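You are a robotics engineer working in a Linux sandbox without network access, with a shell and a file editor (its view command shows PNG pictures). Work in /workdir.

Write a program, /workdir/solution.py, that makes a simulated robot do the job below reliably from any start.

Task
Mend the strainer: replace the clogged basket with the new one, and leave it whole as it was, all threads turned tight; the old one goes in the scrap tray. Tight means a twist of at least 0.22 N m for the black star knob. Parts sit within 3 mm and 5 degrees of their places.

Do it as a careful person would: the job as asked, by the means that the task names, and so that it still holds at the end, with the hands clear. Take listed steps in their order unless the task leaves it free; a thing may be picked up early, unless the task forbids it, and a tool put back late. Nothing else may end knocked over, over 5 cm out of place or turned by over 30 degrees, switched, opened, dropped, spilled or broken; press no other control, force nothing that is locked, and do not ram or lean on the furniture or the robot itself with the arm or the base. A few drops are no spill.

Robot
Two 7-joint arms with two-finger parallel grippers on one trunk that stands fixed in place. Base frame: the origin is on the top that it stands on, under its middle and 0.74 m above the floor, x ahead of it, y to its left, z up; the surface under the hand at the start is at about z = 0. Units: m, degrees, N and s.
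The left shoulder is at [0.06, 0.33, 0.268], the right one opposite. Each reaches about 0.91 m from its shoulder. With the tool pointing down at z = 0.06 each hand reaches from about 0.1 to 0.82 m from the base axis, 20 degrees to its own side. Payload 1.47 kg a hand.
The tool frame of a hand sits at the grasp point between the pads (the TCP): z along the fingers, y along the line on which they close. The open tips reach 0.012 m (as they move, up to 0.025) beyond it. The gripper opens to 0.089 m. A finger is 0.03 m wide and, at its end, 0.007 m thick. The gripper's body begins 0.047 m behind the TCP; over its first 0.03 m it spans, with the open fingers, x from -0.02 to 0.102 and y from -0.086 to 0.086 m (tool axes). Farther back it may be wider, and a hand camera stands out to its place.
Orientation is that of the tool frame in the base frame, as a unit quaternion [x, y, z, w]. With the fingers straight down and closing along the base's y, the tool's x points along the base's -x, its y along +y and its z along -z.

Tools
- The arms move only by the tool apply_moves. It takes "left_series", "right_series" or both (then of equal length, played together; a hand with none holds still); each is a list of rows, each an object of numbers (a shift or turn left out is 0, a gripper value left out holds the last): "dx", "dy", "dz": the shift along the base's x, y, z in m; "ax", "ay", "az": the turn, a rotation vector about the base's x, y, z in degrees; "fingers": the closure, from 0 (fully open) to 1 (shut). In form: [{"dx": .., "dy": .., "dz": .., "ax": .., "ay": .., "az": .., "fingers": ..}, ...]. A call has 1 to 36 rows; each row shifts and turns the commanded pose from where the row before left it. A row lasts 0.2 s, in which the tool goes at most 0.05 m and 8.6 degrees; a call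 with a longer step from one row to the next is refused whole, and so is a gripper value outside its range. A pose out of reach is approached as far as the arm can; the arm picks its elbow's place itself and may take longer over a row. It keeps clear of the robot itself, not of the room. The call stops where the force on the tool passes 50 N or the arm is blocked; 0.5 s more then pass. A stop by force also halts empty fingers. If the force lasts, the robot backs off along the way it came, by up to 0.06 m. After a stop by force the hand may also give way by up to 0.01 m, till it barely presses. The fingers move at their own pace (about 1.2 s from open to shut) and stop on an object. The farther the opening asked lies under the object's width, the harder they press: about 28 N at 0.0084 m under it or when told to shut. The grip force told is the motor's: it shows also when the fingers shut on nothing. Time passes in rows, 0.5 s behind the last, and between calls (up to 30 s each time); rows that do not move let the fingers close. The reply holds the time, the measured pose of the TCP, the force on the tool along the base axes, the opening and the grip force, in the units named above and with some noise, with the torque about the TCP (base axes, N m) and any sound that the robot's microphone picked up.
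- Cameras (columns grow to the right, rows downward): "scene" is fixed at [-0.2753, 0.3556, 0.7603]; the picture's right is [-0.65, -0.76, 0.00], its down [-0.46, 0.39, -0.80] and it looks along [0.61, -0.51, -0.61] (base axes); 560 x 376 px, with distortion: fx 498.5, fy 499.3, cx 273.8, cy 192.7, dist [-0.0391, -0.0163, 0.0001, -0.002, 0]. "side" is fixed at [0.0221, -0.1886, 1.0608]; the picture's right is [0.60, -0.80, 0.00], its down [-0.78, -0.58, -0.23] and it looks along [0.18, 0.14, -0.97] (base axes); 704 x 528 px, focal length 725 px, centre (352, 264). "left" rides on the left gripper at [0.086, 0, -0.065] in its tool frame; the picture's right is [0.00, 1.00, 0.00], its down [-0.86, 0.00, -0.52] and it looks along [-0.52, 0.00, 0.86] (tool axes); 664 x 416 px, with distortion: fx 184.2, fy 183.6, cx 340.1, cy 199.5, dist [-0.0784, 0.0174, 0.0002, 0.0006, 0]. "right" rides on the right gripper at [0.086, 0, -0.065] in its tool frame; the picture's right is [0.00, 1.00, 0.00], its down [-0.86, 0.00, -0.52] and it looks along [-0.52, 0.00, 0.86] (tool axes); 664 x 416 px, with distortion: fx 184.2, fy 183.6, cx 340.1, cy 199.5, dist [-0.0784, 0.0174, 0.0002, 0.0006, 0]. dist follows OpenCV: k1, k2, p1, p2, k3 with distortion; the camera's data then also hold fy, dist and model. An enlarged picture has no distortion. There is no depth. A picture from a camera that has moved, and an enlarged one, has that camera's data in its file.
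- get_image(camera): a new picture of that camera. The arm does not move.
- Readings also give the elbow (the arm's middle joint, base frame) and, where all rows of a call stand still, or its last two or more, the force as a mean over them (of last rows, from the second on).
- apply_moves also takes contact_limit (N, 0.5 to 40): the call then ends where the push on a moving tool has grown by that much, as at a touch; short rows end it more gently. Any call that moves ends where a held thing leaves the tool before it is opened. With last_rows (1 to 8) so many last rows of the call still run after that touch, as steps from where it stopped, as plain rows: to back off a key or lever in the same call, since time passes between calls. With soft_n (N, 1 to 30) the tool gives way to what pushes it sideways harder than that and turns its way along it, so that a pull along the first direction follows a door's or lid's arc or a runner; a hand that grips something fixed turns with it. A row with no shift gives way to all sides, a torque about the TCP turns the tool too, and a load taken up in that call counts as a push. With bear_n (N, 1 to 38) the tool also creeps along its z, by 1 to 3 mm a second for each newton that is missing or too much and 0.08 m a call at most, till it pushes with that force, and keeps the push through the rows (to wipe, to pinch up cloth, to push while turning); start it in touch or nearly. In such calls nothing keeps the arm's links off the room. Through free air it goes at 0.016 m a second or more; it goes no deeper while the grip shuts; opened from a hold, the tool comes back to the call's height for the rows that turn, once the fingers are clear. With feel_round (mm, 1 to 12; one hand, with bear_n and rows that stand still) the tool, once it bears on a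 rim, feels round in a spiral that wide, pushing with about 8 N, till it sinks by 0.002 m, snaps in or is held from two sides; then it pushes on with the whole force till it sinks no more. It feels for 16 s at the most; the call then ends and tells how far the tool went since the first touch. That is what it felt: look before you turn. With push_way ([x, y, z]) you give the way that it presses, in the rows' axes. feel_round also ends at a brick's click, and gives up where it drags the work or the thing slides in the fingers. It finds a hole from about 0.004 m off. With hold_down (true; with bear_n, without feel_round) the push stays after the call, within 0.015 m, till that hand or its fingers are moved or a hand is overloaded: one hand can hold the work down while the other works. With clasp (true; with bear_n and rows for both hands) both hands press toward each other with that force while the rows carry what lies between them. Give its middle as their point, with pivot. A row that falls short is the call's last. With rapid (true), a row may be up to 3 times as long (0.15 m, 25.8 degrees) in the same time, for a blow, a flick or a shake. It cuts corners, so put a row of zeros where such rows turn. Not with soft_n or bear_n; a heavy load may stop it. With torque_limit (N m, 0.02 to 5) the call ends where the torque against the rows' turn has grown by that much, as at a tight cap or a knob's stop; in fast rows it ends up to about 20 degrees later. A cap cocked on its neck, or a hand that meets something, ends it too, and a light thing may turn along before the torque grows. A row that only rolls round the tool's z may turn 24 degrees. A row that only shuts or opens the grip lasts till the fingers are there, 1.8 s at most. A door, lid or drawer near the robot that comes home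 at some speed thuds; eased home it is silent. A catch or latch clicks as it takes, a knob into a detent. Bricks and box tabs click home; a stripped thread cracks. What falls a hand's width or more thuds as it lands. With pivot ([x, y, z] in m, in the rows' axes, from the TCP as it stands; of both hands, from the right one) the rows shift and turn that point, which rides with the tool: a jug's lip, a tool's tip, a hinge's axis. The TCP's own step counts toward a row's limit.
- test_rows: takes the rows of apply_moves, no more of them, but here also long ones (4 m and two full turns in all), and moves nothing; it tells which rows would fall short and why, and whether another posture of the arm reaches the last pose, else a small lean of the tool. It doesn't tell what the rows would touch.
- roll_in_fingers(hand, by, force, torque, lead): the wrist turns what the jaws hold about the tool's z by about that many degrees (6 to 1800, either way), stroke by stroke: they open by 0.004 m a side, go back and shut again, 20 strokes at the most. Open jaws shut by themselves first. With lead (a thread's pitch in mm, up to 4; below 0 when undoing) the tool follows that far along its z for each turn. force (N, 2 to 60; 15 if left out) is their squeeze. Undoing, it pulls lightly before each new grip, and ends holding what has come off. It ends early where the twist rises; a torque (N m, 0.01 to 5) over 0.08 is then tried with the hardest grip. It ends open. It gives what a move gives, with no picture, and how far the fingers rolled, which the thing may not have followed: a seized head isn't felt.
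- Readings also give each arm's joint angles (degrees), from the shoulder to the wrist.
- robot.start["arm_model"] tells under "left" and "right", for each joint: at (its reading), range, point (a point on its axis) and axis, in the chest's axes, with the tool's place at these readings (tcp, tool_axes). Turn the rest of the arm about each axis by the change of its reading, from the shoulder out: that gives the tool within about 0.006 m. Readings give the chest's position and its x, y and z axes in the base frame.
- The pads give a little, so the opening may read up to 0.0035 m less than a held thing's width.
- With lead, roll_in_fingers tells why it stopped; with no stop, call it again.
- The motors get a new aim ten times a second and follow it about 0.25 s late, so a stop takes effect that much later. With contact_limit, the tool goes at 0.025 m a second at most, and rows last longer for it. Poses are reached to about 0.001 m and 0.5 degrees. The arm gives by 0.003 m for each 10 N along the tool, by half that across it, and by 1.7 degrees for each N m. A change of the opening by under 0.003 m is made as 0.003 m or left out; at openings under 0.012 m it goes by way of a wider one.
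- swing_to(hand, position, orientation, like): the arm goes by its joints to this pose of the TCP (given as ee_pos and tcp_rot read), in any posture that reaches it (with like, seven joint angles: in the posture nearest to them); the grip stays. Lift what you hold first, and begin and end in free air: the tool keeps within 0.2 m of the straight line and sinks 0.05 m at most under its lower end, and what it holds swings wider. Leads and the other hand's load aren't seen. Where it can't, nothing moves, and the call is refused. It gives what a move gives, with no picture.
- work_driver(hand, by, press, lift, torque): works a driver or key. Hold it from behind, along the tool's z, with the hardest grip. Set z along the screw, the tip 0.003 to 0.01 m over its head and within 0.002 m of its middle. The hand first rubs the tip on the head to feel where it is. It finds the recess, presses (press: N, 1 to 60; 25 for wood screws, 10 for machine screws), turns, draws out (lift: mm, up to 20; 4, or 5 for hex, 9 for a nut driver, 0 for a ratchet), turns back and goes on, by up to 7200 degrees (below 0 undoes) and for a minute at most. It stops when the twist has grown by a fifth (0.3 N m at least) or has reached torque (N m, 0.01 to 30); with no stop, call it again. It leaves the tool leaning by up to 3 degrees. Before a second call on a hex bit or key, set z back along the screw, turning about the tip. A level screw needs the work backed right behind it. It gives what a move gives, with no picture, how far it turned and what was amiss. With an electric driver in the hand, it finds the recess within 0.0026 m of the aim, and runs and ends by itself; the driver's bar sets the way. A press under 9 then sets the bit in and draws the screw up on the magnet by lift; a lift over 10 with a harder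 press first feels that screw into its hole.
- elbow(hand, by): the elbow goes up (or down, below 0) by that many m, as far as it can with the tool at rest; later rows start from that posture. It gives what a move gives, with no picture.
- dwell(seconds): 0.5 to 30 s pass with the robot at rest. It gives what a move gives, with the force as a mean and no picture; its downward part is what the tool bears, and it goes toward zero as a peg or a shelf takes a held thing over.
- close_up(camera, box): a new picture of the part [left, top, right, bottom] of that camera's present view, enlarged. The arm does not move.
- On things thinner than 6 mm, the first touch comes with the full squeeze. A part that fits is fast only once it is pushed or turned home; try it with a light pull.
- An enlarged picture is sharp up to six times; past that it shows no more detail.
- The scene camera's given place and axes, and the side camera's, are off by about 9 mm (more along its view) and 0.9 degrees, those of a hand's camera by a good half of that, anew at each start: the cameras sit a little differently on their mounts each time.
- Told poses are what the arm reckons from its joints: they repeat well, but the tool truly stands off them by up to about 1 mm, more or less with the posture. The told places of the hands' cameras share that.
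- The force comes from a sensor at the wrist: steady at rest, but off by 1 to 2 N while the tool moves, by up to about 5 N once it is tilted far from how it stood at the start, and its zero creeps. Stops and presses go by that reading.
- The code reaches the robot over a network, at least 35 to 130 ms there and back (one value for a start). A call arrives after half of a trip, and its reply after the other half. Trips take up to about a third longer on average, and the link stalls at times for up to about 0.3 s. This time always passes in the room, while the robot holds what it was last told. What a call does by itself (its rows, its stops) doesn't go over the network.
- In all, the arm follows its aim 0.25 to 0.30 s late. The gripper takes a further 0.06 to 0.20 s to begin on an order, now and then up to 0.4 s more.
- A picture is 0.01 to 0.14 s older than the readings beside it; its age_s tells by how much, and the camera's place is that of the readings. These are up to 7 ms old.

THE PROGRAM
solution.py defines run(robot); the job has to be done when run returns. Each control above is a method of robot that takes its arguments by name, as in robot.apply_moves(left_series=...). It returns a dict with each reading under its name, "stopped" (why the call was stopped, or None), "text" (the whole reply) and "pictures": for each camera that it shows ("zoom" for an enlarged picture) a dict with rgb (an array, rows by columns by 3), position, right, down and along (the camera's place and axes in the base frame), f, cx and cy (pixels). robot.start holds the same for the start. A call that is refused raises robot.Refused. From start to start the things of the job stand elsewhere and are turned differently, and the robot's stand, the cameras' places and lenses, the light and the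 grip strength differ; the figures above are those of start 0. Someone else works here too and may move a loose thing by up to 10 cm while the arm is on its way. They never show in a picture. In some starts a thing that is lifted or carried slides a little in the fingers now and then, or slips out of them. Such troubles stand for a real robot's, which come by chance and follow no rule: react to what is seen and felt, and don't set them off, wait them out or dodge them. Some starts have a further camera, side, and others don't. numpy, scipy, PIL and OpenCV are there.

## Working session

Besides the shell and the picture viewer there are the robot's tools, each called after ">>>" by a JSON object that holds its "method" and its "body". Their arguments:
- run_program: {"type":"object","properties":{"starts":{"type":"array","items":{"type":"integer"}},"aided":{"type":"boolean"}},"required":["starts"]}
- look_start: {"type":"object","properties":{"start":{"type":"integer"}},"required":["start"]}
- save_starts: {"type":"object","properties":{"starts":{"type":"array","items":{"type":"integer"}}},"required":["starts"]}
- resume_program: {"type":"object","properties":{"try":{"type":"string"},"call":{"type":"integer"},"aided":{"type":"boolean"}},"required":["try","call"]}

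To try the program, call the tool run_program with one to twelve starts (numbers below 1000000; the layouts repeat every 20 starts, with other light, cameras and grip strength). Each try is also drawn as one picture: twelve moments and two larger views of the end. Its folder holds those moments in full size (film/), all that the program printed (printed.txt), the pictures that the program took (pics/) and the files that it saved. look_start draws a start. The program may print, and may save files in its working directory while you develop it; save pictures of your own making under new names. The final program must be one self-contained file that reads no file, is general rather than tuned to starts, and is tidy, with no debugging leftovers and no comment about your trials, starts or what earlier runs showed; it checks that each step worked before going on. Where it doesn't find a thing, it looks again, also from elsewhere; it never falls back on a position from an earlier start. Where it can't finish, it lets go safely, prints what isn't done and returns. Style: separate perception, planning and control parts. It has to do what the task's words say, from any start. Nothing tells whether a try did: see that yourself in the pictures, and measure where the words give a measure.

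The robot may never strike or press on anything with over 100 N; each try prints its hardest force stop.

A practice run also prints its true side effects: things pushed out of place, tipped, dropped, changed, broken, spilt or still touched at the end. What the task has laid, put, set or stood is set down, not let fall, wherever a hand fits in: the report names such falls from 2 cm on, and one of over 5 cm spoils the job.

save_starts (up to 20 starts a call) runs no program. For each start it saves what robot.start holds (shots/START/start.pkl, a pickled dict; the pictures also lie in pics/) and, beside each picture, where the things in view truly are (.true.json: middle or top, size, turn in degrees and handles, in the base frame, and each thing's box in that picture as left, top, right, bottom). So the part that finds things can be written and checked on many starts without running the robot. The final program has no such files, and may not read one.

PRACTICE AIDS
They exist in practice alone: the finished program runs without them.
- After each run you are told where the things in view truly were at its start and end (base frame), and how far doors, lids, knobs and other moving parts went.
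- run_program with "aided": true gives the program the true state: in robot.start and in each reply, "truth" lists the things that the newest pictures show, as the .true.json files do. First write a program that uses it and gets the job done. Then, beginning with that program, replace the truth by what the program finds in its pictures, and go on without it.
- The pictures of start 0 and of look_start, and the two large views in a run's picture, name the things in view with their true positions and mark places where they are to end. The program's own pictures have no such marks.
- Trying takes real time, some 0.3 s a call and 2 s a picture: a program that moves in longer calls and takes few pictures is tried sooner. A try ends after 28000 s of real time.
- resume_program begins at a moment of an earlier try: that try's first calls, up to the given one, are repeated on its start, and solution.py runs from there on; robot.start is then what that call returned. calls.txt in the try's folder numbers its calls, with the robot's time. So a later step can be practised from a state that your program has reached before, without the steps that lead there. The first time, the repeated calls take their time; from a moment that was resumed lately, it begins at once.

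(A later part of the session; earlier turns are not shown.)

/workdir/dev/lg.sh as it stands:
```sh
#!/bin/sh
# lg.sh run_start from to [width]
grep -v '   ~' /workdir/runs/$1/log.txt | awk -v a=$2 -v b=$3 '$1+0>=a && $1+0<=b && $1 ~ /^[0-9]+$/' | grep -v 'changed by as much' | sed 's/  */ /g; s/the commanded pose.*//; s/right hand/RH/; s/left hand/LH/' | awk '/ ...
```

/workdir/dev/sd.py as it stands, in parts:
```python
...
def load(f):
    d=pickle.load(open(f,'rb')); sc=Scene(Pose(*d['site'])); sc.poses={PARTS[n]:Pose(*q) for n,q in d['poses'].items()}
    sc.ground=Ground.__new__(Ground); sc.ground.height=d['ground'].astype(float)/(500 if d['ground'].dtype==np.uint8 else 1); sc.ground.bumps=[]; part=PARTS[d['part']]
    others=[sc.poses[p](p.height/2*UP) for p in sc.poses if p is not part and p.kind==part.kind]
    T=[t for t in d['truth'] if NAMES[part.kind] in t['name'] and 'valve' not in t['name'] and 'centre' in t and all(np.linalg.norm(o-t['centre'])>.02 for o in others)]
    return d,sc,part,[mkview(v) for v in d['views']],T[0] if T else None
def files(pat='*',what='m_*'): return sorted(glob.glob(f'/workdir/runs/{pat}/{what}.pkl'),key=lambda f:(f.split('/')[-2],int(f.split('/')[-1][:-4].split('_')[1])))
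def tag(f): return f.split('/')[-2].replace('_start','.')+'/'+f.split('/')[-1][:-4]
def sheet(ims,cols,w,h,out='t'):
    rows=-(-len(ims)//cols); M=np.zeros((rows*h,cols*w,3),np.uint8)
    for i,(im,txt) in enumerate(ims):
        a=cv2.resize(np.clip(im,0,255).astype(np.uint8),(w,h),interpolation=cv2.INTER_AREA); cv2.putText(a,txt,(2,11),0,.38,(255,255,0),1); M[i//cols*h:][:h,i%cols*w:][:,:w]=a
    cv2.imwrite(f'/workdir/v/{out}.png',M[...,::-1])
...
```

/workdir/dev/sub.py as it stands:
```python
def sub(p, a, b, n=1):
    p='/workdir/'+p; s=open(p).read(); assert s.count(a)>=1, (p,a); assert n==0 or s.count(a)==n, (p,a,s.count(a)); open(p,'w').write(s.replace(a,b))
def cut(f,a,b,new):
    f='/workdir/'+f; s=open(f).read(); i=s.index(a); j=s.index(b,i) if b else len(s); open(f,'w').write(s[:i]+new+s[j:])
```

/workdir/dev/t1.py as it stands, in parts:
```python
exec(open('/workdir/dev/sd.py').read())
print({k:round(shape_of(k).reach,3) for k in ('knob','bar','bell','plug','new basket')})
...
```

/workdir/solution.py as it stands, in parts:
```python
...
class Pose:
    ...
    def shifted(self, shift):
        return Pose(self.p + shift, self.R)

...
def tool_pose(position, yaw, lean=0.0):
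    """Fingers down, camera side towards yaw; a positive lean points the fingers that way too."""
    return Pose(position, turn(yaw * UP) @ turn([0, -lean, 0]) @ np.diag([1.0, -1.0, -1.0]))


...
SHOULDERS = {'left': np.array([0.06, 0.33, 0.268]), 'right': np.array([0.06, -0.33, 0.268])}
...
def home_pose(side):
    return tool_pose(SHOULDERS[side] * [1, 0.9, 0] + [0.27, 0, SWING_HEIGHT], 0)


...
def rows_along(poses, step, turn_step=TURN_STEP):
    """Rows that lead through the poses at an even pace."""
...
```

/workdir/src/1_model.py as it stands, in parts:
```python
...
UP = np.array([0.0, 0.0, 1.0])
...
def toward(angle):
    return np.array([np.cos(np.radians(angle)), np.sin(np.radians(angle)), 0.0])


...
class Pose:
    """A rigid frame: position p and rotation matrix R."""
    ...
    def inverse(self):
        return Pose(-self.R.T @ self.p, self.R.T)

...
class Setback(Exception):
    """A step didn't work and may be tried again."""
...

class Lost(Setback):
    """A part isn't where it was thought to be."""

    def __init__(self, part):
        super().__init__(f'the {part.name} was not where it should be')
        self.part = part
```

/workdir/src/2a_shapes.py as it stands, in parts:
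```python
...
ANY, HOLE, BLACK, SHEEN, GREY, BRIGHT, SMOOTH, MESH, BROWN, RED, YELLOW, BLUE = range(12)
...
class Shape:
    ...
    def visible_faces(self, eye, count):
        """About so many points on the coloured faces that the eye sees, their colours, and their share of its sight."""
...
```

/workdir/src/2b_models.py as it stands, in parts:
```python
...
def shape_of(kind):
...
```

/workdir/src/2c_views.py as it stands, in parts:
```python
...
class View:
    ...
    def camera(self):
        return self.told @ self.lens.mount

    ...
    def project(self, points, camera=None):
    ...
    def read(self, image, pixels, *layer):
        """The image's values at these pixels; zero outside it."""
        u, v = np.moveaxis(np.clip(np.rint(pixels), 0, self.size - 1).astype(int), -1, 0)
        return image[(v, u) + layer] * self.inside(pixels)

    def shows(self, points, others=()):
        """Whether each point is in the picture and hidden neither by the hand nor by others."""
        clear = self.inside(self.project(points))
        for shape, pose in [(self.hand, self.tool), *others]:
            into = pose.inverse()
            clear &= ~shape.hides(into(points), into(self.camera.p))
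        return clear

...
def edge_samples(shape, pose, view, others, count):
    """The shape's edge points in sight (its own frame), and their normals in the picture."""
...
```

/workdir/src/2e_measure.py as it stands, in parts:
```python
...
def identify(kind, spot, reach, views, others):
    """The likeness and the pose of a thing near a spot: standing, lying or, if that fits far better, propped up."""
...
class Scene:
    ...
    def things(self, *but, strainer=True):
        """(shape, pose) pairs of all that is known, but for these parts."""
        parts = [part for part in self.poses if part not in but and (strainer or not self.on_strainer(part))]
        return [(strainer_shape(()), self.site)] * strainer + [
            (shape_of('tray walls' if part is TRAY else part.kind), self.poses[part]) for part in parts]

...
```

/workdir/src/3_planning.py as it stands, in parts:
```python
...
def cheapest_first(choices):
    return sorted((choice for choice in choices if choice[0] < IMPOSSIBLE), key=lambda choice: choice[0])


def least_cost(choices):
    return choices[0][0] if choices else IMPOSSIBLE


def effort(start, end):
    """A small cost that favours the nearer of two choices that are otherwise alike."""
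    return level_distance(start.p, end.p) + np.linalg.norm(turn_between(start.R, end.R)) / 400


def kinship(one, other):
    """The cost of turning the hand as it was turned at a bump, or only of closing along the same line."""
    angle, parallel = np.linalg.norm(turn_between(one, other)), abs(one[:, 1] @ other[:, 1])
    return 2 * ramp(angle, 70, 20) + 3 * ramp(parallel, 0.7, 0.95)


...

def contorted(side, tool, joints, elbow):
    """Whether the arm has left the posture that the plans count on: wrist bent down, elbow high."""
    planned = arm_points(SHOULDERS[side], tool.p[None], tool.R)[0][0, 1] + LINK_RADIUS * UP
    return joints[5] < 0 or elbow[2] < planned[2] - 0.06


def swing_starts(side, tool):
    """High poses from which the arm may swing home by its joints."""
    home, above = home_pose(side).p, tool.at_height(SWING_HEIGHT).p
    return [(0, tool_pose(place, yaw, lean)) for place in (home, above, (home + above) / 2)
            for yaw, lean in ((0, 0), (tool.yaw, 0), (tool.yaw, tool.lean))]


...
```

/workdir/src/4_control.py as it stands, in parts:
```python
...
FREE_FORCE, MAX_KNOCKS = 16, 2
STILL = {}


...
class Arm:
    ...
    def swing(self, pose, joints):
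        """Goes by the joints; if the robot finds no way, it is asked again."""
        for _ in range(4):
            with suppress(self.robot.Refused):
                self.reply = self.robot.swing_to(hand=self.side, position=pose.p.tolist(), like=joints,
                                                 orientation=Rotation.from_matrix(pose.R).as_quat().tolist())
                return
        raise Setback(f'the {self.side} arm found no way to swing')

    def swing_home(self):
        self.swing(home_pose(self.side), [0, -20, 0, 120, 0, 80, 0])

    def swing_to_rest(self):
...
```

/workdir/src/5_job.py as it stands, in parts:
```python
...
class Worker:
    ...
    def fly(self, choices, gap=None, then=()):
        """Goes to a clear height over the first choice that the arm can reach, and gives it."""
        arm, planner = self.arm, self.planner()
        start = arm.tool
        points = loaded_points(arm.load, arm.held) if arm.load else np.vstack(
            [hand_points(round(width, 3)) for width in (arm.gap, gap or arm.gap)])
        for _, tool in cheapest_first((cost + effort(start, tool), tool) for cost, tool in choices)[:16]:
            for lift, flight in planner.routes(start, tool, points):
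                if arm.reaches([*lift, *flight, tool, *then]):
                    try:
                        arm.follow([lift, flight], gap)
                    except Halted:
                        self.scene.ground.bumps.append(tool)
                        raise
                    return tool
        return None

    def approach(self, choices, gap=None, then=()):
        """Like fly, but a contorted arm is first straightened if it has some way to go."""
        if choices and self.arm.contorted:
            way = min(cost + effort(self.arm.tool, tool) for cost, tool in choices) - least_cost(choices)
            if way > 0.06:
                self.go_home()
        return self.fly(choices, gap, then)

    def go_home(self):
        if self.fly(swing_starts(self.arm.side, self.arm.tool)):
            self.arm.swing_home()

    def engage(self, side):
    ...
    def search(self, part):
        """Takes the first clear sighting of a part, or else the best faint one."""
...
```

```bash
cd /workdir && dev/lg.sh 032_start659 0 2000 170 | awk '/scrap clogged/{f=1} f' | grep -v ' cand \| grips ' | head -75
```

```text
 253 408.1 scrap clogged basket
 253 408.1 fetch clogged basket TrayGoal
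 257 414.1 at left [0.3619 0.2045 0.2206] yaw -0 lean -0 cost 0.2 j 16 9 64 e -0
 258 414.1 rest old basket 0.56 [0.3611 0.2048 0.0301] yaw 44 tilt 0 err [ 1.1 -0.2 0.1] ttilt 0
 262 417.4 at left [0.3607 0.2046 0.2212] yaw 0 lean -0 cost 0.2 j 16 9 64 e -0
 263 424.3 felt False dz -1.3 [ 0.4 -0.3 -0.3]
 264 424.3 rest old basket 0.74 [0.3609 0.2046 0.03 ] yaw 43 tilt 0 err [ 0.9 -0.4 -0. ] ttilt 0
 265 426.4 gap 0.0443
 265 426.4 set_down TrayGoal
 267 428.5 . apply_moves stopped in row 7 (LH): the held thing left the tool; 
 267 428.5 !! Lost the clogged basket was not where it should be
 272 433.5 search clogged basket
 276 438.7 at left [0.3618 0.2053 0.2994] yaw -92 lean 0 cost 0.1 j -1 -0 77 e 0
 281 445.1 at left [0.3614 0.2053 0.2997] yaw 47 lean -0 cost 0.1 j 22 12 78 e -1
 282 445.1 seated old basket 0.19 [0.3759 0.2168 0.0546] yaw 45 tilt 1 err [-0. 15.4 17.6] ttilt 52
 286 450.5 at left [0.3603 0.2043 0.2997] yaw -22 lean -0 cost 0.0 j 10 5 78 e -0
 287 450.5 new [[0.156, -0.108]] truth [([0.376, 0.202, 0.073], 52)]
 291 456.9 at left [ 0.1555 -0.1078 0.2992] yaw -148 lean -0 cost 0.1 j 31 4 74 e -0
 296 463.3 at left [ 0.1554 -0.1077 0.2999] yaw -8 lean 0 cost 0.1 j 40 5 74 e -0
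 297 463.3 identify old basket 4s 0.34 [ 0.1442 -0.125 0.0223] yaw 96 tilt 89 err [-255.8 -300.2 -50.3] ttilt 52
 301 473.1 at left [0.3599 0.2047 0.2998] yaw 107 lean 0 cost 0.3 j 16 9 78 e -0
 302 473.1 new [[0.432, 0.16], [0.16, -0.119], [-0.029, -0.139]] truth [([0.376, 0.202, 0.073], 52)]
 306 481.3 at left [0.4318 0.1603 0.3004] yaw -95 lean 0 cost 0.1 j -7 -1 74 e -0
 309 486.2 at left [0.432 0.1602 0.2999] yaw 45 lean -0 cost 0.1 j 7 2 74 e -0
 310 486.2 identify old basket 0s 0.00 [0.4317 0.1601 0. ] yaw 0 tilt 0 err [ 55.7 -41.9 -37. ] ttilt 52
 314 492.2 at left [ 0.1602 -0.1201 0.3001] yaw 57 lean -0 cost 0.3 j 40 3 74 e -0
 318 497.6 at left [ 0.1603 -0.1191 0.2999] yaw -77 lean -0 cost 0.4 j 35 3 75 e -0
 323 503.9 at left [ 0.1607 -0.1189 0.3005] yaw 148 lean -0 cost 0.7 j 31 2 74 e -0
 324 503.9 identify old basket 5s 0.22 [ 0.1237 -0.1076 0.072 ] yaw -179 tilt 180 err [-252.3 -309.6 -37. ] ttilt 52
 328 514.4 at left [0.3608 0.2038 0.3001] yaw -153 lean -0 cost 0.3 j -1 -0 77 e -0
 329 514.4 new [] truth [([0.376, 0.202, 0.073], 52)]
 333 519.1 at left [0.5311 0.2048 0.2992] yaw -93 lean 0 cost 2.2 j 0 0 75 e -0
 334 519.1 new [] truth [([0.376, 0.202, 0.073], 52)]
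 338 523.5 at left [0.3611 0.2049 0.2992] yaw -93 lean 0 cost 0.1 j 4 2 77 e -0
 343 529.9 at left [0.3611 0.2044 0.2996] yaw 47 lean -0 cost 0.1 j 28 15 80 e -1
 344 529.9 identify old basket 1s 0.00 [0.3616 0.2047 0.008 ] yaw 0 tilt 0 err [-14.4 2.7 -29. ] ttilt 52
 348 538.8 at left [ 0.1281 -0.0415 0.2987] yaw -150 lean -0 cost 0.4 j 30 12 76 e -1
 353 545.2 at left [ 0.1281 -0.0418 0.2997] yaw -10 lean 0 cost 0.1 j 51 28 82 e -4
 354 545.2 identify old basket 5s 0.43 [ 0.091 -0.073 0.027] yaw -85 tilt 90 err [-259.6 -300.5 -46. ] ttilt 52
 354 545.2 put_on new basket
 354 545.2 fetch new basket SeatGoal
 358 555.7 at left [ 0.3029 -0.028 0.1212] yaw 0 lean 0 cost 0.2 j 73 -10 45 e -0
 359 555.7 rest new basket 0.70 [ 0.3016 -0.0286 -0. ] yaw -0 tilt 0 err [ 0.6 -0.6 -0. ] ttilt 0
 363 559.0 at left [ 0.3012 -0.0283 0.1158] yaw -0 lean 0 cost 0.2 j 72 -11 45 e -0
 364 562.1 felt False dz -0.4 [ 0.4 -0.4 -0.1]
 365 562.1 rest new basket 0.65 [ 0.3019 -0.0288 -0. ] yaw -0 tilt 0 err [ 0.9 -0.8 -0. ] ttilt 0
 366 564.1 gap 0.0446
 366 564.1 set_down SeatGoal
 368 566.3 . apply_moves stopped in row 9 (LH): the held thing left the tool; 
 368 566.3 !! Lost the new basket was not where it should be
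 371 569.8 search new basket
 375 574.0 at left [0.3257 0.0146 0.2999] yaw -50 lean 0 cost 0.0 j 44 14 76 e -1
 376 574.0 new [[0.285, 0.084], [0.18, -0.09]] truth [([0.285, 0.071, 0.023], 90)]
 380 579.7 at left [0.2854 0.0835 0.2998] yaw -117 lean -0 cost 0.1 j 25 13 78 e -1
 384 585.4 at left [0.2855 0.0837 0.3002] yaw 22 lean -0 cost 0.1 j 46 32 88 e -6
 385 585.4 identify new basket 5s 0.46 [0.2848 0.1069 0.0217] yaw -35 tilt 90 err [ 1. -0.1 -1.1] ttilt 90
 387 594.3 at left [ 0.2901 -0.0552 0.2998] yaw -95 lean -0 cost 0.1 j 57 10 75 e -0
 388 594.3 hollow -0.216 facing 0.45
 392 602.2 at left [0.322 0.1973 0.3002] yaw 106 lean 0 cost 1.3 j 42 35 96 e -8
 393 602.2 hollow 0.267 facing 0.43
 393 602.2 fetch new basket SeatGoal
 393 602.2 drags 0.1s [(9.8, 'right', 2, 15, 0.072, [-0.0, -0.1])]
 393 602.2 go_home
 397 605.9 at left [0.3219 0.1972 0.4202] yaw 106 lean 0 cost 0.0 j 36 28 109 e -5
 400 614.1 calibrate
 404 620.8 at right [0.3617 0.2048 0.2998] yaw -49 lean -0 cost 0.4 j 35 -18 87 e -1
 410 626.5 at right [0.3607 0.2044 0.3005] yaw 60 lean -0 cost 0.2 j 54 -31 91 e -2
 416 632.2 at right [0.3611 0.2049 0.301 ] yaw 170 lean 0 cost 0.4 j 69 -42 96 e -4
 418 632.2 calib 0.53 [0.3596 0.2056 0. ] yaw 45 tilt 0 [ 6.3 -5.8 10.6] err [-184.4 -240.4 152. ] ttilt 0
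 422 641.0 at right [0.2838 0.0703 0.1754] yaw 2 lean 15 cost 0.0 j 62 -13 45 e -0
 424 649.6 felt False dz -0.6 [ 0.5 -0.4 -0.4]
 425 649.6 rest new basket 0.37 [0.2928 0.0363 0.0218] yaw 129 tilt 91 err [ 0.7 0.6 -1.6] ttilt 90
 426 651.6 gap 0.0716
 430 659.9 felt False dz -0.7 [ 0.7 -0.4 -1.2]
 431 660.6 felt False dz 0.7 [ 0.3 0. -1. ]
```

```bash
cd /workdir && cat > dev/t2.py <<'EOF'
exec(open('/workdir/dev/sd.py').read())
ims=[]
for n in ('m_282_seat','m_297_id','m_354_id','m_344_id'):
    d,sc,part,V,T=load(f'/workdir/runs/032_start659/{n}.pkl')
    pose=None
    if 'id' in n:
        s,pose=identify(part.kind,Pose(*d['pose']).p,d['reach'],V,sc.things(part))
    for v in V[:2]:
        im=v.rgb.copy()
        if pose is not None and s>0:
            pts,_=edge_samples(shape_of(part.kind),pose,v,sc.things(part),300)
            for u in v.project(pose(pts)): cv2.circle(im,tuple(int(x) for x in u),1,(255,0,0),-1)
        ims.append((im,n))
sheet(ims,2,560,350)
EOF
OMP_NUM_THREADS=1 timeout 500 python3 dev/t2.py; sed -n 1,79p src/2b_models.py
```

```text
def knob_solids(at):
    core = [(0, 0.009, BLACK), (0.01456, 0.009, BLACK), (0.01456, 0.022, SHEEN), (0.00423, 0.022, HOLE), (0, 0.022)]
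    hub = [(0, 0, HOLE), (0.00423, 0, BRIGHT), (0.0113, 0, BRIGHT), (0.0113, 0.009, ANY), (0, 0.009)]
    lobes = [drum(0.0055, 0.009, 0.021, BLACK, at @ Pose(0.01315 * toward(a))) for a in range(0, 360, 60)]
    return [Solid(hub, at), Solid(core, at), *lobes]


def bar_solids(at):
    holes = [drum(0.0048, -1e-4, 0.0121, HOLE, at @ Pose([x, 0, 0])) for x in (-STUD_OFFSET, STUD_OFFSET)]
    return [block(0.1677, 0.030, 0, 0.012, YELLOW, at), *holes]


def bell_solids(at):
    body = [(0, 0, HOLE), (0.032, 0, GREY), (0.036, 0, GREY), (0.036, 0.080, GREY), (0.0336, 0.0874, ANY), (0, 0.0888)]
    return [Solid(body, at), drum(0.0131, 0.0883, 0.108, GREY, at)]


def plug_solids(at):
    handle = [(0, 0.015, RED), (0.0079, 0.015, RED), (0.0079, 0.0332, RED), (0.0073, 0.0345, RED),
              (0.0061, 0.035, RED), (0, 0.035)]
    return [drum(0.0186, 0, 0.013, BLACK, at), drum(0.0227, 0.013, 0.0177, GREY, at), Solid(handle, at)]


def basket_solids(at, wall, bottom):
    return [Solid([(0, 0, bottom), (0.023, 0, bottom), (0.023, 0.008, wall), (0.023, 0.072, ANY),
                   (0.021, 0.072, HOLE), (0, 0.072)], at)]


def base_solids():
    solids = [block(*BASE_SIZE[:2], 0, BASE_SIZE[2], BLUE), drum(0.0393, 0.008, 0.044, ANY)]
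    for side in (-1, 1):
        stud = Pose([side * STUD_OFFSET, 0, 0])
        solids += [drum(0.0074, 0.008, 0.152, ANY, stud), drum(0.004, 0.152, STUD_TOP, ANY, stud),
                   drum(0.0105, 0.039, 0.068, ANY, Pose([0, 0, 0.025], turn([90 * side, 0, 0]))),
                   *[drum(0.00575, 0.008, 0.014, ANY, Pose([side * 0.0782, y, 0])) for y in (-0.041, 0.041)]]
    return solids


SOLIDS = {'knob': knob_solids, 'bar': bar_solids, 'bell': bell_solids, 'plug': plug_solids,
          'old basket': partial(basket_solids, wall=BROWN, bottom=BROWN),
          'new basket': partial(basket_solids, wall=MESH, bottom=SMOOTH)}

# A thing's telling colour, the height at which it shows, and how far off it may be seen in a search.
MARKS = {'knob': (BLACK, 0.015, 0.02), 'bar': (YELLOW, 0.006, 0.012), 'bell': (GREY, 0.09, 0.03),
         'plug': (RED, 0.02, 0.03), 'old basket': (BROWN, 0.04, 0.02), 'new basket': (MESH, 0.06, 0.025),
         'tray': (RED, 0.02, 0.002), 'strainer': (YELLOW, 0.164, 0.012)}


@cache
def shape_of(kind):
    if kind == 'tray':
        return Shape(block(*TRAY_SIZE[:2], 0, TRAY_SIZE[2], RED))
    if kind == 'tray walls':
        length, width, height = TRAY_SIZE
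        return Shape(block(length, width, -0.001, TRAY_FLOOR, RED),
                     *[block(0.006, span, 0, height, RED, upright((across / 2 - 0.003) * toward(angle), angle))
                       for angle, (across, span) in zip(range(0, 360, 90), [(length, width), (width, length)] * 2)])
    if kind == 'strainer':
        return Shape(base_solids()[0], bar_solids(Pose(BAR.seat))[0], drum(0.036, 0.008, 0.13, ANY),
                     *[drum(0.017, 0.173, 0.186, BLACK, Pose(knob.seat * (1 - UP))) for knob in KNOBS])
    return Shape(*SOLIDS[kind](Pose()))


@cache
def strainer_shape(parts):
    """The strainer's base with these parts in their seats."""
    return Shape(*base_solids(), *[solid for part in parts for solid in SOLIDS[part.kind](Pose(part.seat))])


@cache
def hand_shape(gap):
    tip = finger_tip(gap)
    solids = [block(0.06, 0.19, -0.11, -0.044, ANY)]
    for side in (-1, 1):
        solids += [block(0.033, 0.013, -0.03, tip + 0.002, ANY, Pose([0, side * (gap / 2 + 0.006), 0])),
                   block(0.036, 0.04, -0.05, tip - 0.035, ANY, Pose([0, side * (gap / 2 + 0.022), 0]))]
    return Shape(*solids)
```

View /workdir/v/t.png

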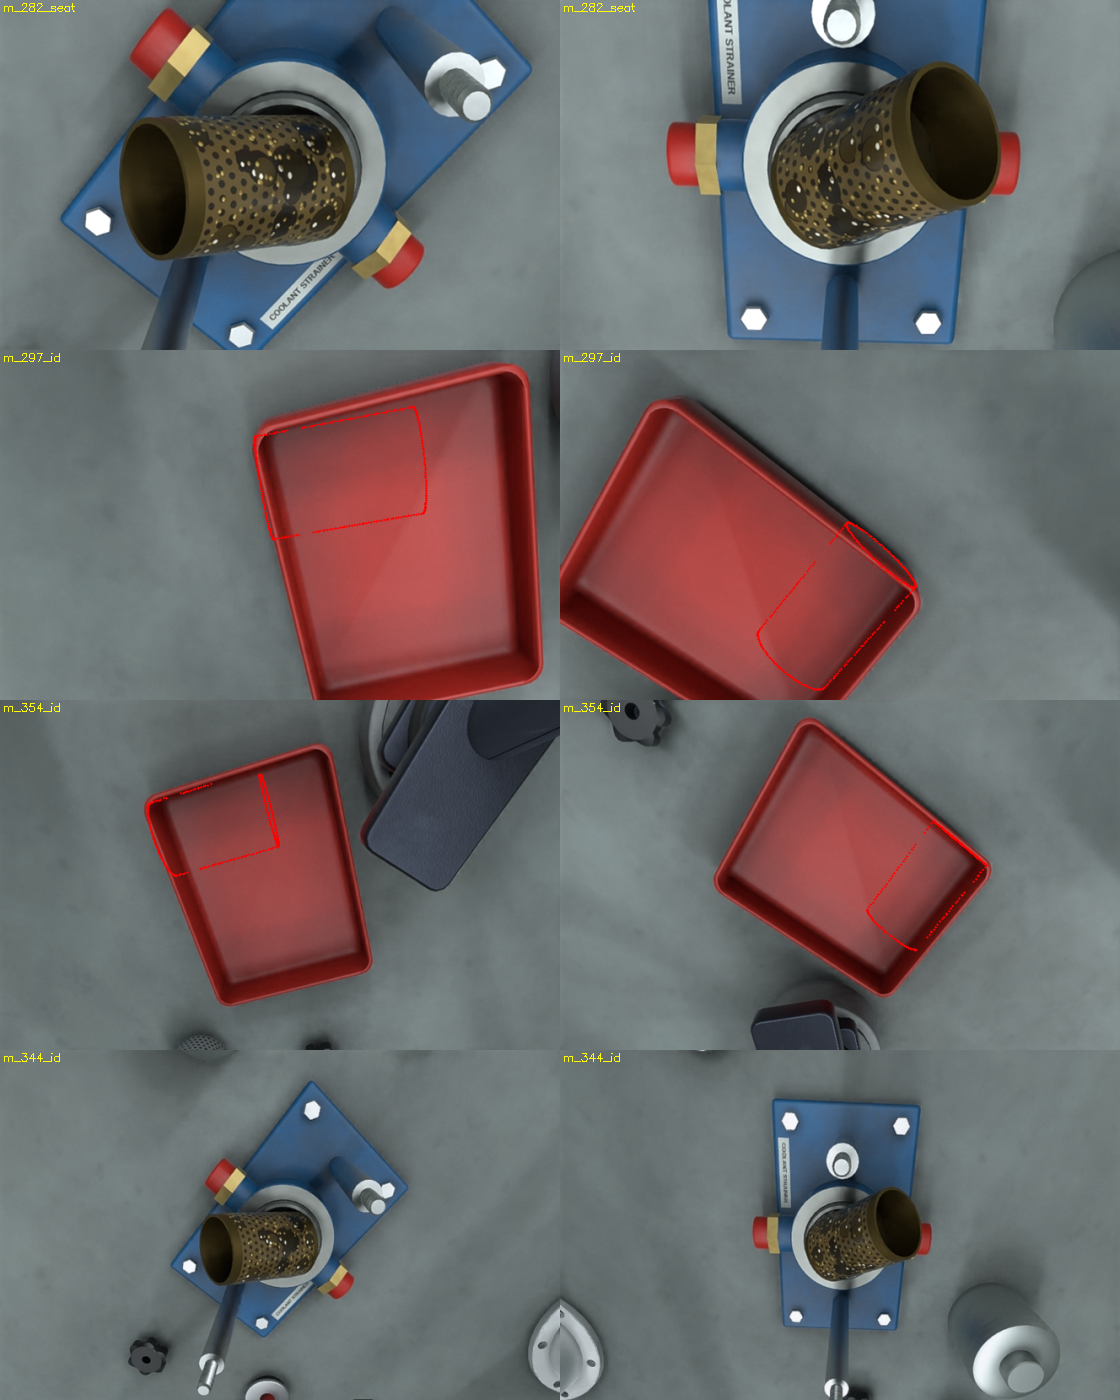

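```bash
cd /workdir && grep -n ' at left' runs/032_start645/log.txt | awk '{print $2,$3,$(NF-5),$(NF-4),$(NF-3),$(NF-2),$(NF-1),$NF}' | tr '\n' ';' | cut -c1-1800; echo; sed -n 300,306p runs/032_start645/calls.txt; cat src/*.py > solution.py && cat >> solution.py <<'EOF'

def run(robot):
    side = 'left'
    def show(tag, r): print(tag, r['clock'], r[side + '_joint angles'], r[side + '_elbow'], r[side + '_ee_pos'], r.get('stopped'))
    def swing(pose, like):
        try:
            r = robot.swing_to(hand=side, position=pose.p.tolist(), like=like, orientation=Rotation.from_matrix(pose.R).as_quat().tolist())
            show('swung', r); return True
        except robot.Refused as e:
            print('refused', e)
    show('start', robot.start)
    print([(j['at'], j['range']) for j in robot.start['arm_model'][side]['joints']] if 'arm_model' in robot.start and 'joints' in robot.start['arm_model'][side] else 'no model')
    r = robot.elbow(hand=side, by=0.15); show('elbow', r); print(r['text'][:300])
    r = robot.elbow(hand=side, by=0.15); show('elbow', r)
    swing(home_pose(side), [0, -20, 0, 120, 0, 80, 0])
EOF
```

```text
9 24.9 j -11 -6 78 e -0;15 31.0 j 8 4 77 e -0;21 37.1 j 25 14 79 e -1;27 57.5 j -7 -4 67 e -0;32 60.9 j -7 -4 67 e -0;88 184.5 j 34 -8 31 e -0;93 188.3 j 34 -8 31 e -0;99 195.5 j 40 -5 34 e -0;104 201.2 j 22 10 65 e -0;109 204.6 j 22 10 65 e -0;164 317.7 j 121 33 38 e -2;169 321.7 j 122 33 39 e -2;175 328.9 j 117 31 41 e -2;180 334.9 j 49 33 72 e -5;185 338.5 j 49 33 72 e -5;192 350.7 j 53 -38 46 e -3;196 353.7 j 53 -38 46 e -3;202 360.9 j 54 -37 47 e -3;207 367.8 j 134 -30 67 e -4;212 371.3 j 133 -31 65 e -4;217 383.8 j 114 -38 48 e -3;222 387.4 j 114 -39 48 e -3;228 394.7 j 120 -37 53 e -4;232 400.5 j 132 -31 66 e -4;237 403.9 j 130 -32 63 e -4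;244 417.2 j 58 -44 55 e -4;249 420.9 j 58 -44 55 e -4;255 428.0 j 58 -42 56 e -4;260 435.6 j 135 -29 66 e -3;265 439.2 j 135 -28 66 e -3;272 456.6 j 150 -4 41 e -0;278 460.9 j 149 -4 38 e -0;284 468.1 j 147 -6 43 e -0;289 474.1 j 126 -39 54 e -4;294 477.6 j 126 -39 54 e -4;299 488.4 j 127 -40 80 e -8;303 492.9 j 140 -28 106 e -5;313 500.7 j 127 -40 80 e -8;318 506.0 j 140 -28 106 e -5;329 515.2 j 124 -44 76 e -9;334 520.9 j 139 -28 106 e -5;343 526.0 j 143 -30 110 e -6;354 532.7 j 146 -31 115 e -7;365 539.6 j 143 -30 110 e -6;373 543.8 j 146 -32 115 e -7;384 550.5 j 143 -30 111 e -6;393 555.8 j 146 -32 115 e -7;404 562.6 j 141 -32 111 e -7;413 567.7 j 146 -32 115 e -7;422 572.8 j 141 -32 111 e -7;431 577.8 j 146 -32 115 e -7;442 584.5 j 142 -31 111 e -6;452 590.5 j 146 -32 115 e -8;465 618.6 j 146 -31 115 e -7;

300 488.5 s close_up
301 488.8 s test_rows
302 492.1 s apply_moves
303 492.9 s apply_moves
304 494.7 s apply_moves
305 495.5 s apply_moves
306 495.7 s test_rows
```

>>> {"method": "resume_program", "body": {"try": "032_start645", "call": 303}}

```text
start 645: the program ran to its end; ended at 496 s after 3 calls; force stops 0; side effects: strainer basket is still touched; picture: runs/033_start645/film.png
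truly, at the start (base frame, m): new basket middle [0.244, 0.096, 0.036], turned 46.0 degrees; bell cover middle [0.361, 0.205, 0.098], turned -135.0 degrees; yellow clamp bar middle [0.361, 0.205, 0.158], turned -135.0 degrees; black star knob middle [0.406, 0.25, 0.175], turned -135.0 degrees; black star knob middle [0.315, 0.16, 0.175], turned -135.0 degrees; scrap tray top [0.134, -0.05, 0.004], turned -135.0 degrees; leaflet middle [0.563, 0.019, 0.133], turned -127.0 degrees
truly, at the end (base frame, m): new basket middle [0.36, 0.205, 0.392], turned 60.0 degrees; magnet plug middle [0.603, 0.36, 0.018], turned -135.0 degrees; bell cover middle [0.39, 0.375, 0.054], turned -74.0 degrees; yellow clamp bar middle [0.546, 0.445, 0.006], turned -135.0 degrees; black star knob middle [0.502, 0.317, 0.011], turned 69.0 degrees; black star knob middle [0.317, 0.02, 0.011], turned 143.0 degrees; clogged basket middle [0.132, -0.05, 0.04], turned -135.0 degrees; scrap tray top [0.134, -0.05, 0.004], turned -135.0 degrees; leaflet middle [0.563, 0.019, 0.133], turned -127.0 degrees
start 492.9 [-85.4, 43.4, 139.6, 108.2, -27.5, 105.9, -35.4] [0.108, 0.4991, 0.5081] [0.3591, 0.2037, 0.4202] None
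no model
elbow 494.3 [-119.2, 30.4, 155.1, 109.9, -12.5, 98.1, -53.1] [0.0271, 0.434, 0.5449] [0.359, 0.2036, 0.42] None
clock: 494.3
left_ee_pos: [0.359, 0.2036, 0.42]
left_tcp_rot: [-0.705, 0.709, 0.002, 0.001]
left_wrist_force: [-0.6, -0.4, -1.1]
left_torque: [0.06, -0.09, 0.0]
left_finger_gap: 0.046
left_gripper_force: 27.2
left_joint angles: [-119.2, 30.4, 155.1, 109.9, -12.5, 98.1, -53.1]
left_elbow: [0.0271, 0.
elbow 495.4 [-130.5, 28.3, 162.1, 110.1, -8.5, 97.0, -57.6] [0.0111, 0.4131, 0.5499] [0.3589, 0.2035, 0.4201] None
refused it found no way there; nothing moved
```

```bash
cd /workdir && cat src/*.py > solution.py && cat >> solution.py <<'EOF'

def run(robot):
    side = 'left'
    def show(tag, r): print(tag, r['clock'], r[side + '_joint angles'], r[side + '_elbow'], r[side + '_ee_pos'], r.get('stopped'))
    def swing(tag, pose, like):
        try:
            k = dict(like=like) if like else {}
            r = robot.swing_to(hand=side, position=pose.p.tolist(), orientation=Rotation.from_matrix(pose.R).as_quat().tolist(), **k)
            show(tag + ' swung', r); return r
        except robot.Refused as e:
            print(tag, 'refused', e)
    H = [0, -20, 0, 120, 0, 80, 0]
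    r = robot.start
    here = Pose(r[side + '_ee_pos'], Rotation.from_quat(r[side + '_tcp_rot']).as_matrix())
    r = robot.apply_moves(left_series=rows_along([here, home_pose(side)], 0.03)); show('rows', r)
    for k in range(4):
        if swing('home', home_pose(side), H): return
    r = robot.elbow(hand=side, by=0.2); show('elbow', r)
    for k in range(4):
        if swing('home', home_pose(side), H): return
    for k in range(4):
        if swing('rest', tool_pose(SHOULDERS[side] + [0.111, 0, 0.897], 0, 155), [0, -10, 0, 35, 0, 0, 0]): break
    for k in range(4):
        if swing('home', home_pose(side), H): return
EOF
python3 - <<'EOF'
import pickle,glob
s=pickle.load(open(sorted(glob.glob('/workdir/shots/*/start.pkl'))[0],'rb'))
m=s['arm_model']['left']
print(str(m)[:900])
EOF
```

```text
{'at': [65.2, -25.94, -25.17, 114.4, -10.67, 89.3, -137.66], 'range': [[-175.0, 175.0], [-116.0, 118.0], [-175.0, 175.0], [-3.0, 181.0], [-175.0, 175.0], [-95.0, 178.0], [-175.0, 175.0]], 'point': [[0.06, 0.33, 0.0], [0.06, 0.33, 0.0], [0.0062, 0.4464, 0.2635], [0.0444, 0.4169, 0.2843], [0.3076, 0.196, 0.3567], [0.3076, 0.196, 0.3567], [0.3638, 0.1446, 0.2598]], 'axis': [[0.0, 0.0, -1.0], [0.9078, 0.4194, 0.0], [0.1835, -0.3971, -0.8992], [0.6612, 0.7268, -0.1861], [-0.7383, 0.6744, 0.0109], [0.6744, 0.7383, -0.001], [-0.0003, 0.0016, 1.0]], 'slides': [False, False, False, False, False, False, False], 'tcp': [0.3638, 0.1444, 0.11], 'tool_axes': [[-1.0, 0.0013, -0.0003], [0.0013, 1.0, -0.0016], [0.0003, -0.0016, -1.0]]}
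```

>>> {"method": "resume_program", "body": {"try": "032_start645", "call": 303}}

```text
start 645: the program ran to its end; ended at 499 s after 18 calls; force stops 0; side effects: strainer basket is still touched; picture: runs/034_start645/film.png
truly, at the start (base frame, m): new basket middle [0.244, 0.096, 0.036], turned 46.0 degrees; bell cover middle [0.361, 0.205, 0.098], turned -135.0 degrees; yellow clamp bar middle [0.361, 0.205, 0.158], turned -135.0 degrees; black star knob middle [0.406, 0.25, 0.175], turned -135.0 degrees; black star knob middle [0.315, 0.16, 0.175], turned -135.0 degrees; scrap tray top [0.134, -0.05, 0.004], turned -135.0 degrees; leaflet middle [0.563, 0.019, 0.133], turned -127.0 degrees
truly, at the end (base frame, m): new basket middle [0.33, 0.297, 0.392], turned 150.0 degrees; magnet plug middle [0.603, 0.36, 0.018], turned -135.0 degrees; bell cover middle [0.39, 0.375, 0.054], turned -74.0 degrees; yellow clamp bar middle [0.546, 0.445, 0.006], turned -135.0 degrees; black star knob middle [0.502, 0.317, 0.011], turned 69.0 degrees; black star knob middle [0.317, 0.02, 0.011], turned 143.0 degrees; clogged basket middle [0.132, -0.05, 0.04], turned -135.0 degrees; scrap tray top [0.134, -0.05, 0.004], turned -135.0 degrees
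rows 495.9 [-119.5, 45.2, 152.1, 115.7, -20.3, 105.1, 34.6] [-0.0049, 0.4951, 0.5071] [0.3299, 0.297, 0.42] None
home refused it found no way there; nothing moved
home refused it found no way there; nothing moved
home refused it found no way there; nothing moved
home refused it found no way there; nothing moved
elbow 497.9 [-159.3, 36.6, 172.0, 116.9, -5.0, 99.4, 13.5] [-0.0621, 0.384, 0.534] [0.3302, 0.2967, 0.4199] None
home refused it found no way there; nothing moved
home refused it found no way there; nothing moved
home refused it found no way there; nothing moved
home refused it found no way there; nothing moved
rest refused it found no way there; nothing moved
rest refused it found no way there; nothing moved
rest refused it found no way there; nothing moved
rest refused it found no way there; nothing moved
home refused it found no way there; nothing moved
home refused it found no way there; nothing moved
home refused it found no way there; nothing moved
home refused it found no way there; nothing moved
```

```bash
cd /workdir && cat src/*.py > solution.py && cat >> solution.py <<'EOF'

def run(robot):
    side = 'left'
    def show(tag, r): print(tag, r['clock'], r[side + '_joint angles'], r[side + '_elbow'], r[side + '_ee_pos'], r.get('stopped'))
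    def swing(tag, pose, like):
        try:
            k = dict(like=like) if like else {}
            r = robot.swing_to(hand=side, position=pose.p.tolist(), orientation=Rotation.from_matrix(pose.R).as_quat().tolist(), **k)
            show(tag + ' swung', r); return r
        except robot.Refused as e:
            print(tag, 'refused', e)
    H = [0, -20, 0, 120, 0, 80, 0]
    r = robot.start
    here = Pose(r[side + '_ee_pos'], Rotation.from_quat(r[side + '_tcp_rot']).as_matrix())
    N = home_pose(side).shifted([0.14, 0, 0])
    r = robot.apply_moves(left_series=rows_along([here, N], 0.03)); show('rows', r)
    for k in range(3):
        if swing('home', home_pose(side), H): return
    for k in range(3):
        if swing('in place', N, H): break
    else:
        r = robot.elbow(hand=side, by=0.2); show('elbow', r)
        for k in range(3):
            if swing('in place', N, H): break
    for k in range(3):
        if swing('home', home_pose(side), H): return
EOF
```

```text
(no output)
```

>>> {"method": "resume_program", "body": {"try": "032_start645", "call": 303}}

```text
start 645: the program ran to its end; ended at 501 s after 7 calls; force stops 0; side effects: strainer basket is still touched; picture: runs/035_start645/film.png
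truly, at the start (base frame, m): new basket middle [0.244, 0.096, 0.036], turned 46.0 degrees; bell cover middle [0.361, 0.205, 0.098], turned -135.0 degrees; yellow clamp bar middle [0.361, 0.205, 0.158], turned -135.0 degrees; black star knob middle [0.406, 0.25, 0.175], turned -135.0 degrees; black star knob middle [0.315, 0.16, 0.175], turned -135.0 degrees; scrap tray top [0.134, -0.05, 0.004], turned -135.0 degrees; leaflet middle [0.563, 0.019, 0.133], turned -127.0 degrees
truly, at the end (base frame, m): new basket middle [0.329, 0.298, 0.393], turned 151.0 degrees; magnet plug middle [0.603, 0.36, 0.018], turned -135.0 degrees; bell cover middle [0.39, 0.375, 0.054], turned -74.0 degrees; yellow clamp bar middle [0.546, 0.445, 0.006], turned -135.0 degrees; black star knob middle [0.502, 0.317, 0.011], turned 69.0 degrees; black star knob middle [0.317, 0.02, 0.011], turned 143.0 degrees; clogged basket middle [0.132, -0.05, 0.04], turned -135.0 degrees; scrap tray top [0.134, -0.05, 0.004], turned -135.0 degrees
rows 496.1 [-104.7, 22.1, 125.9, 95.9, -18.2, 97.1, 21.0] [0.0811, 0.4201, 0.5511] [0.4695, 0.2971, 0.4203] None
home refused it found no way there; nothing moved
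home refused it found no way there; nothing moved
home refused it found no way there; nothing moved
in place refused it found no way there; nothing moved
in place swung 499.9 [0.5, -10.4, 3.6, 96.5, 0.6, 93.9, 4.2] [0.059, 0.3269, 0.5661] [0.47, 0.2971, 0.4196] None
home swung 501.4 [1.2, -36.1, 3.4, 116.9, 2.0, 99.2, 4.4] [-0.0709, 0.3292, 0.5359] [0.3299, 0.2972, 0.4198] None
```

```bash
cd /workdir && python3 - <<'EOF'
import glob,re,collections
C=collections.Counter(); n=0; flip=0
for f in sorted(glob.glob('runs/02[5-9]_*/log.txt')+glob.glob('runs/03[02]_*/log.txt')):
    if '645' in f: continue
    L=[l for l in open(f).read().split('\n') if '   ~' not in l]; n+=1
    last=''; ctx=''; mx=0
    for i,l in enumerate(L):
        m=re.search(r' j (-?\d+) (-?\d+) (-?\d+) e (-?\d+)',l)
        if m: last=tuple(map(int,m.groups())); mx=max(mx,abs(last[0]))
        w=l.split()
        if len(w)>2 and w[2] in('set_down','fetch','search','withdraw','let_go','calibrate','unscrew','make_tight'): ctx=w[2]
        if 'go_home' in l and ctx!='withdraw':
            C[ctx,'wrist' if last[2]<0 else 'elbow' if last[3]<=-6 else 'handover']+=1
    flip+=mx>110
print(n,flip,C)
EOF
```

```text
71 12 Counter({('fetch', 'handover'): 61, ('set_down', 'elbow'): 17, ('search', 'elbow'): 7, ('fetch', 'elbow'): 7, ('set_down', 'handover'): 3, ('calibrate', 'elbow'): 3, ('make_tight', 'elbow'): 2})
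```

```bash
cd /workdir && python3 - <<'EOF'
exec(open('/workdir/dev/sub.py').read())
sub('src/1_model.py','''class Lost(Setback):''','''class NoWay(Setback):
    """The robot found no way for a swing."""


class Lost(Setback):''')
sub('src/4_control.py',"raise Setback(f'the {self.side} arm found no way to swing')","raise NoWay(f'the {self.side} arm found no way to swing')")
sub('src/4_control.py','''        self.swing(home_pose(self.side), [0, -20, 0, 120, 0, 80, 0])
''','''        self.swing(home_pose(self.side), HOME_JOINTS)

    def unwind(self):
        """Raises the elbow and winds the shoulder back, leaving the hand where it is."""
        self.reply = self.robot.elbow(hand=self.side, by=0.2)
        self.swing(self.tool, HOME_JOINTS)
''')
sub('src/4_control.py','''STILL = {}
''','''HOME_JOINTS = [0, -20, 0, 120, 0, 80, 0]
STILL = {}
''')
sub('src/3_planning.py','''def contorted(side''','''def unwinding_pose(side):
    """A high pose with the upper arm upright, where the shoulder can turn without moving the hand."""
    return home_pose(side).shifted(0.18 * toward(0))


def contorted(side''')
sub('src/5_job.py','''        if choices and self.arm.contorted:
            way = min(cost + effort(self.arm.tool, tool) for cost, tool in choices) - least_cost(choices)
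            if way > 0.06:
                self.go_home()
        return self.fly(choices, gap, then)

    def go_home(self):
        if self.fly(swing_starts(self.arm.side, self.arm.tool)):
            self.arm.swing_home()
''','''        if choices and self.arm.contorted and effort(self.arm.tool, handiest(self.arm.tool, choices)[0]) > 0.06:
            with suppress(NoWay):
                self.go_home()
        return self.fly(choices, gap, then)

    def go_home(self):
        """Straightens the arm. A shoulder that is wound up too far for that is first wound back."""
        arm = self.arm
        try:
            if self.fly(swing_starts(arm.side, arm.tool)):
                arm.swing_home()
        except NoWay:
            if self.fly([(0, unwinding_pose(arm.side))]):
                arm.unwind()
            arm.swing_home()
''')
sub('src/5_job.py','''        for _, tool in cheapest_first((cost + effort(start, tool), tool) for cost, tool in choices)[:16]:
''','''        for tool in handiest(start, choices)[:16]:
''')
sub('src/3_planning.py','''def kinship(one, other):''','''def handiest(start, choices):
    """The choices' tool poses, in the order of their cost with the effort of getting there."""
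    return [tool for _, tool in sorted(choices, key=lambda choice: choice[0] + effort(start, choice[1]))]


def kinship(one, other):''')
EOF
cat > dev/t3.py <<'EOF'
exec(open('/workdir/dev/sd.py').read())
# colour statistics of the old basket's wall and of the tray
def samples(v,shape,pose,others):
    spots,cols,_=shape.visible_faces(pose.inverse()(v.camera.p),150)
    ok=v.shows(pose(spots),others)&(cols!=HOLE)&(cols!=ANY)
    px=v.project(pose(spots[ok]))
    return np.array([v.read(v.shades,px,k) for k in range(3)]).T
for f in files('0[23]*','m_*_rest')+files('0[23]*','m_*_seat')+files('0[23]*','m_*_id'):
    try: d=pickle.load(open(f,'rb'))
    except Exception: continue
    if d['kind']!='old basket': continue
    try: d,sc,part,V,T=load(f)
    except Exception: continue
    pose=Pose(*d['pose'])
    if 'id' in f: s,pose=identify('old basket',pose.p,d['reach'],V,sc.things(part))
    if not T or np.linalg.norm(pose(.036*UP)-T['centre'])>.004: tagx='off'
    else: tagx='ON '
    S=np.vstack([samples(v,shape_of('old basket'),pose,sc.things(part)) for v in V])
    if len(S)<10: continue
    print(tag(f),tagx,len(S),'r/g',np.percentile(S[:,0]/S[:,1],[10,50,90]),'r/b',np.percentile(S[:,0]/S[:,2],[10,50,90]))
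EOF
OMP_NUM_THREADS=1 timeout 550 python3 dev/t3.py | tail -50
```

```text
021.306/m_306_rest ON  300 r/g [1.034 1.08  1.187] r/b [1.051 1.198 1.872]
022.406/m_306_rest ON  300 r/g [0.998 1.027 1.027] r/b [1.081 1.158 1.158]
021.306/m_297_id ON  560 r/g [1.093 1.193 1.274] r/b [1.156 1.609 2.271]
032.659/m_297_id off 584 r/g [2.061 2.373 2.682] r/b [2.06  2.417 2.788]
032.659/m_324_id off 900 r/g [1.845 2.525 4.823] r/b [1.848 2.594 5.714]
032.659/m_354_id off 597 r/g [1.914 2.172 4.442] r/b [1.901 2.196 5.366]
```

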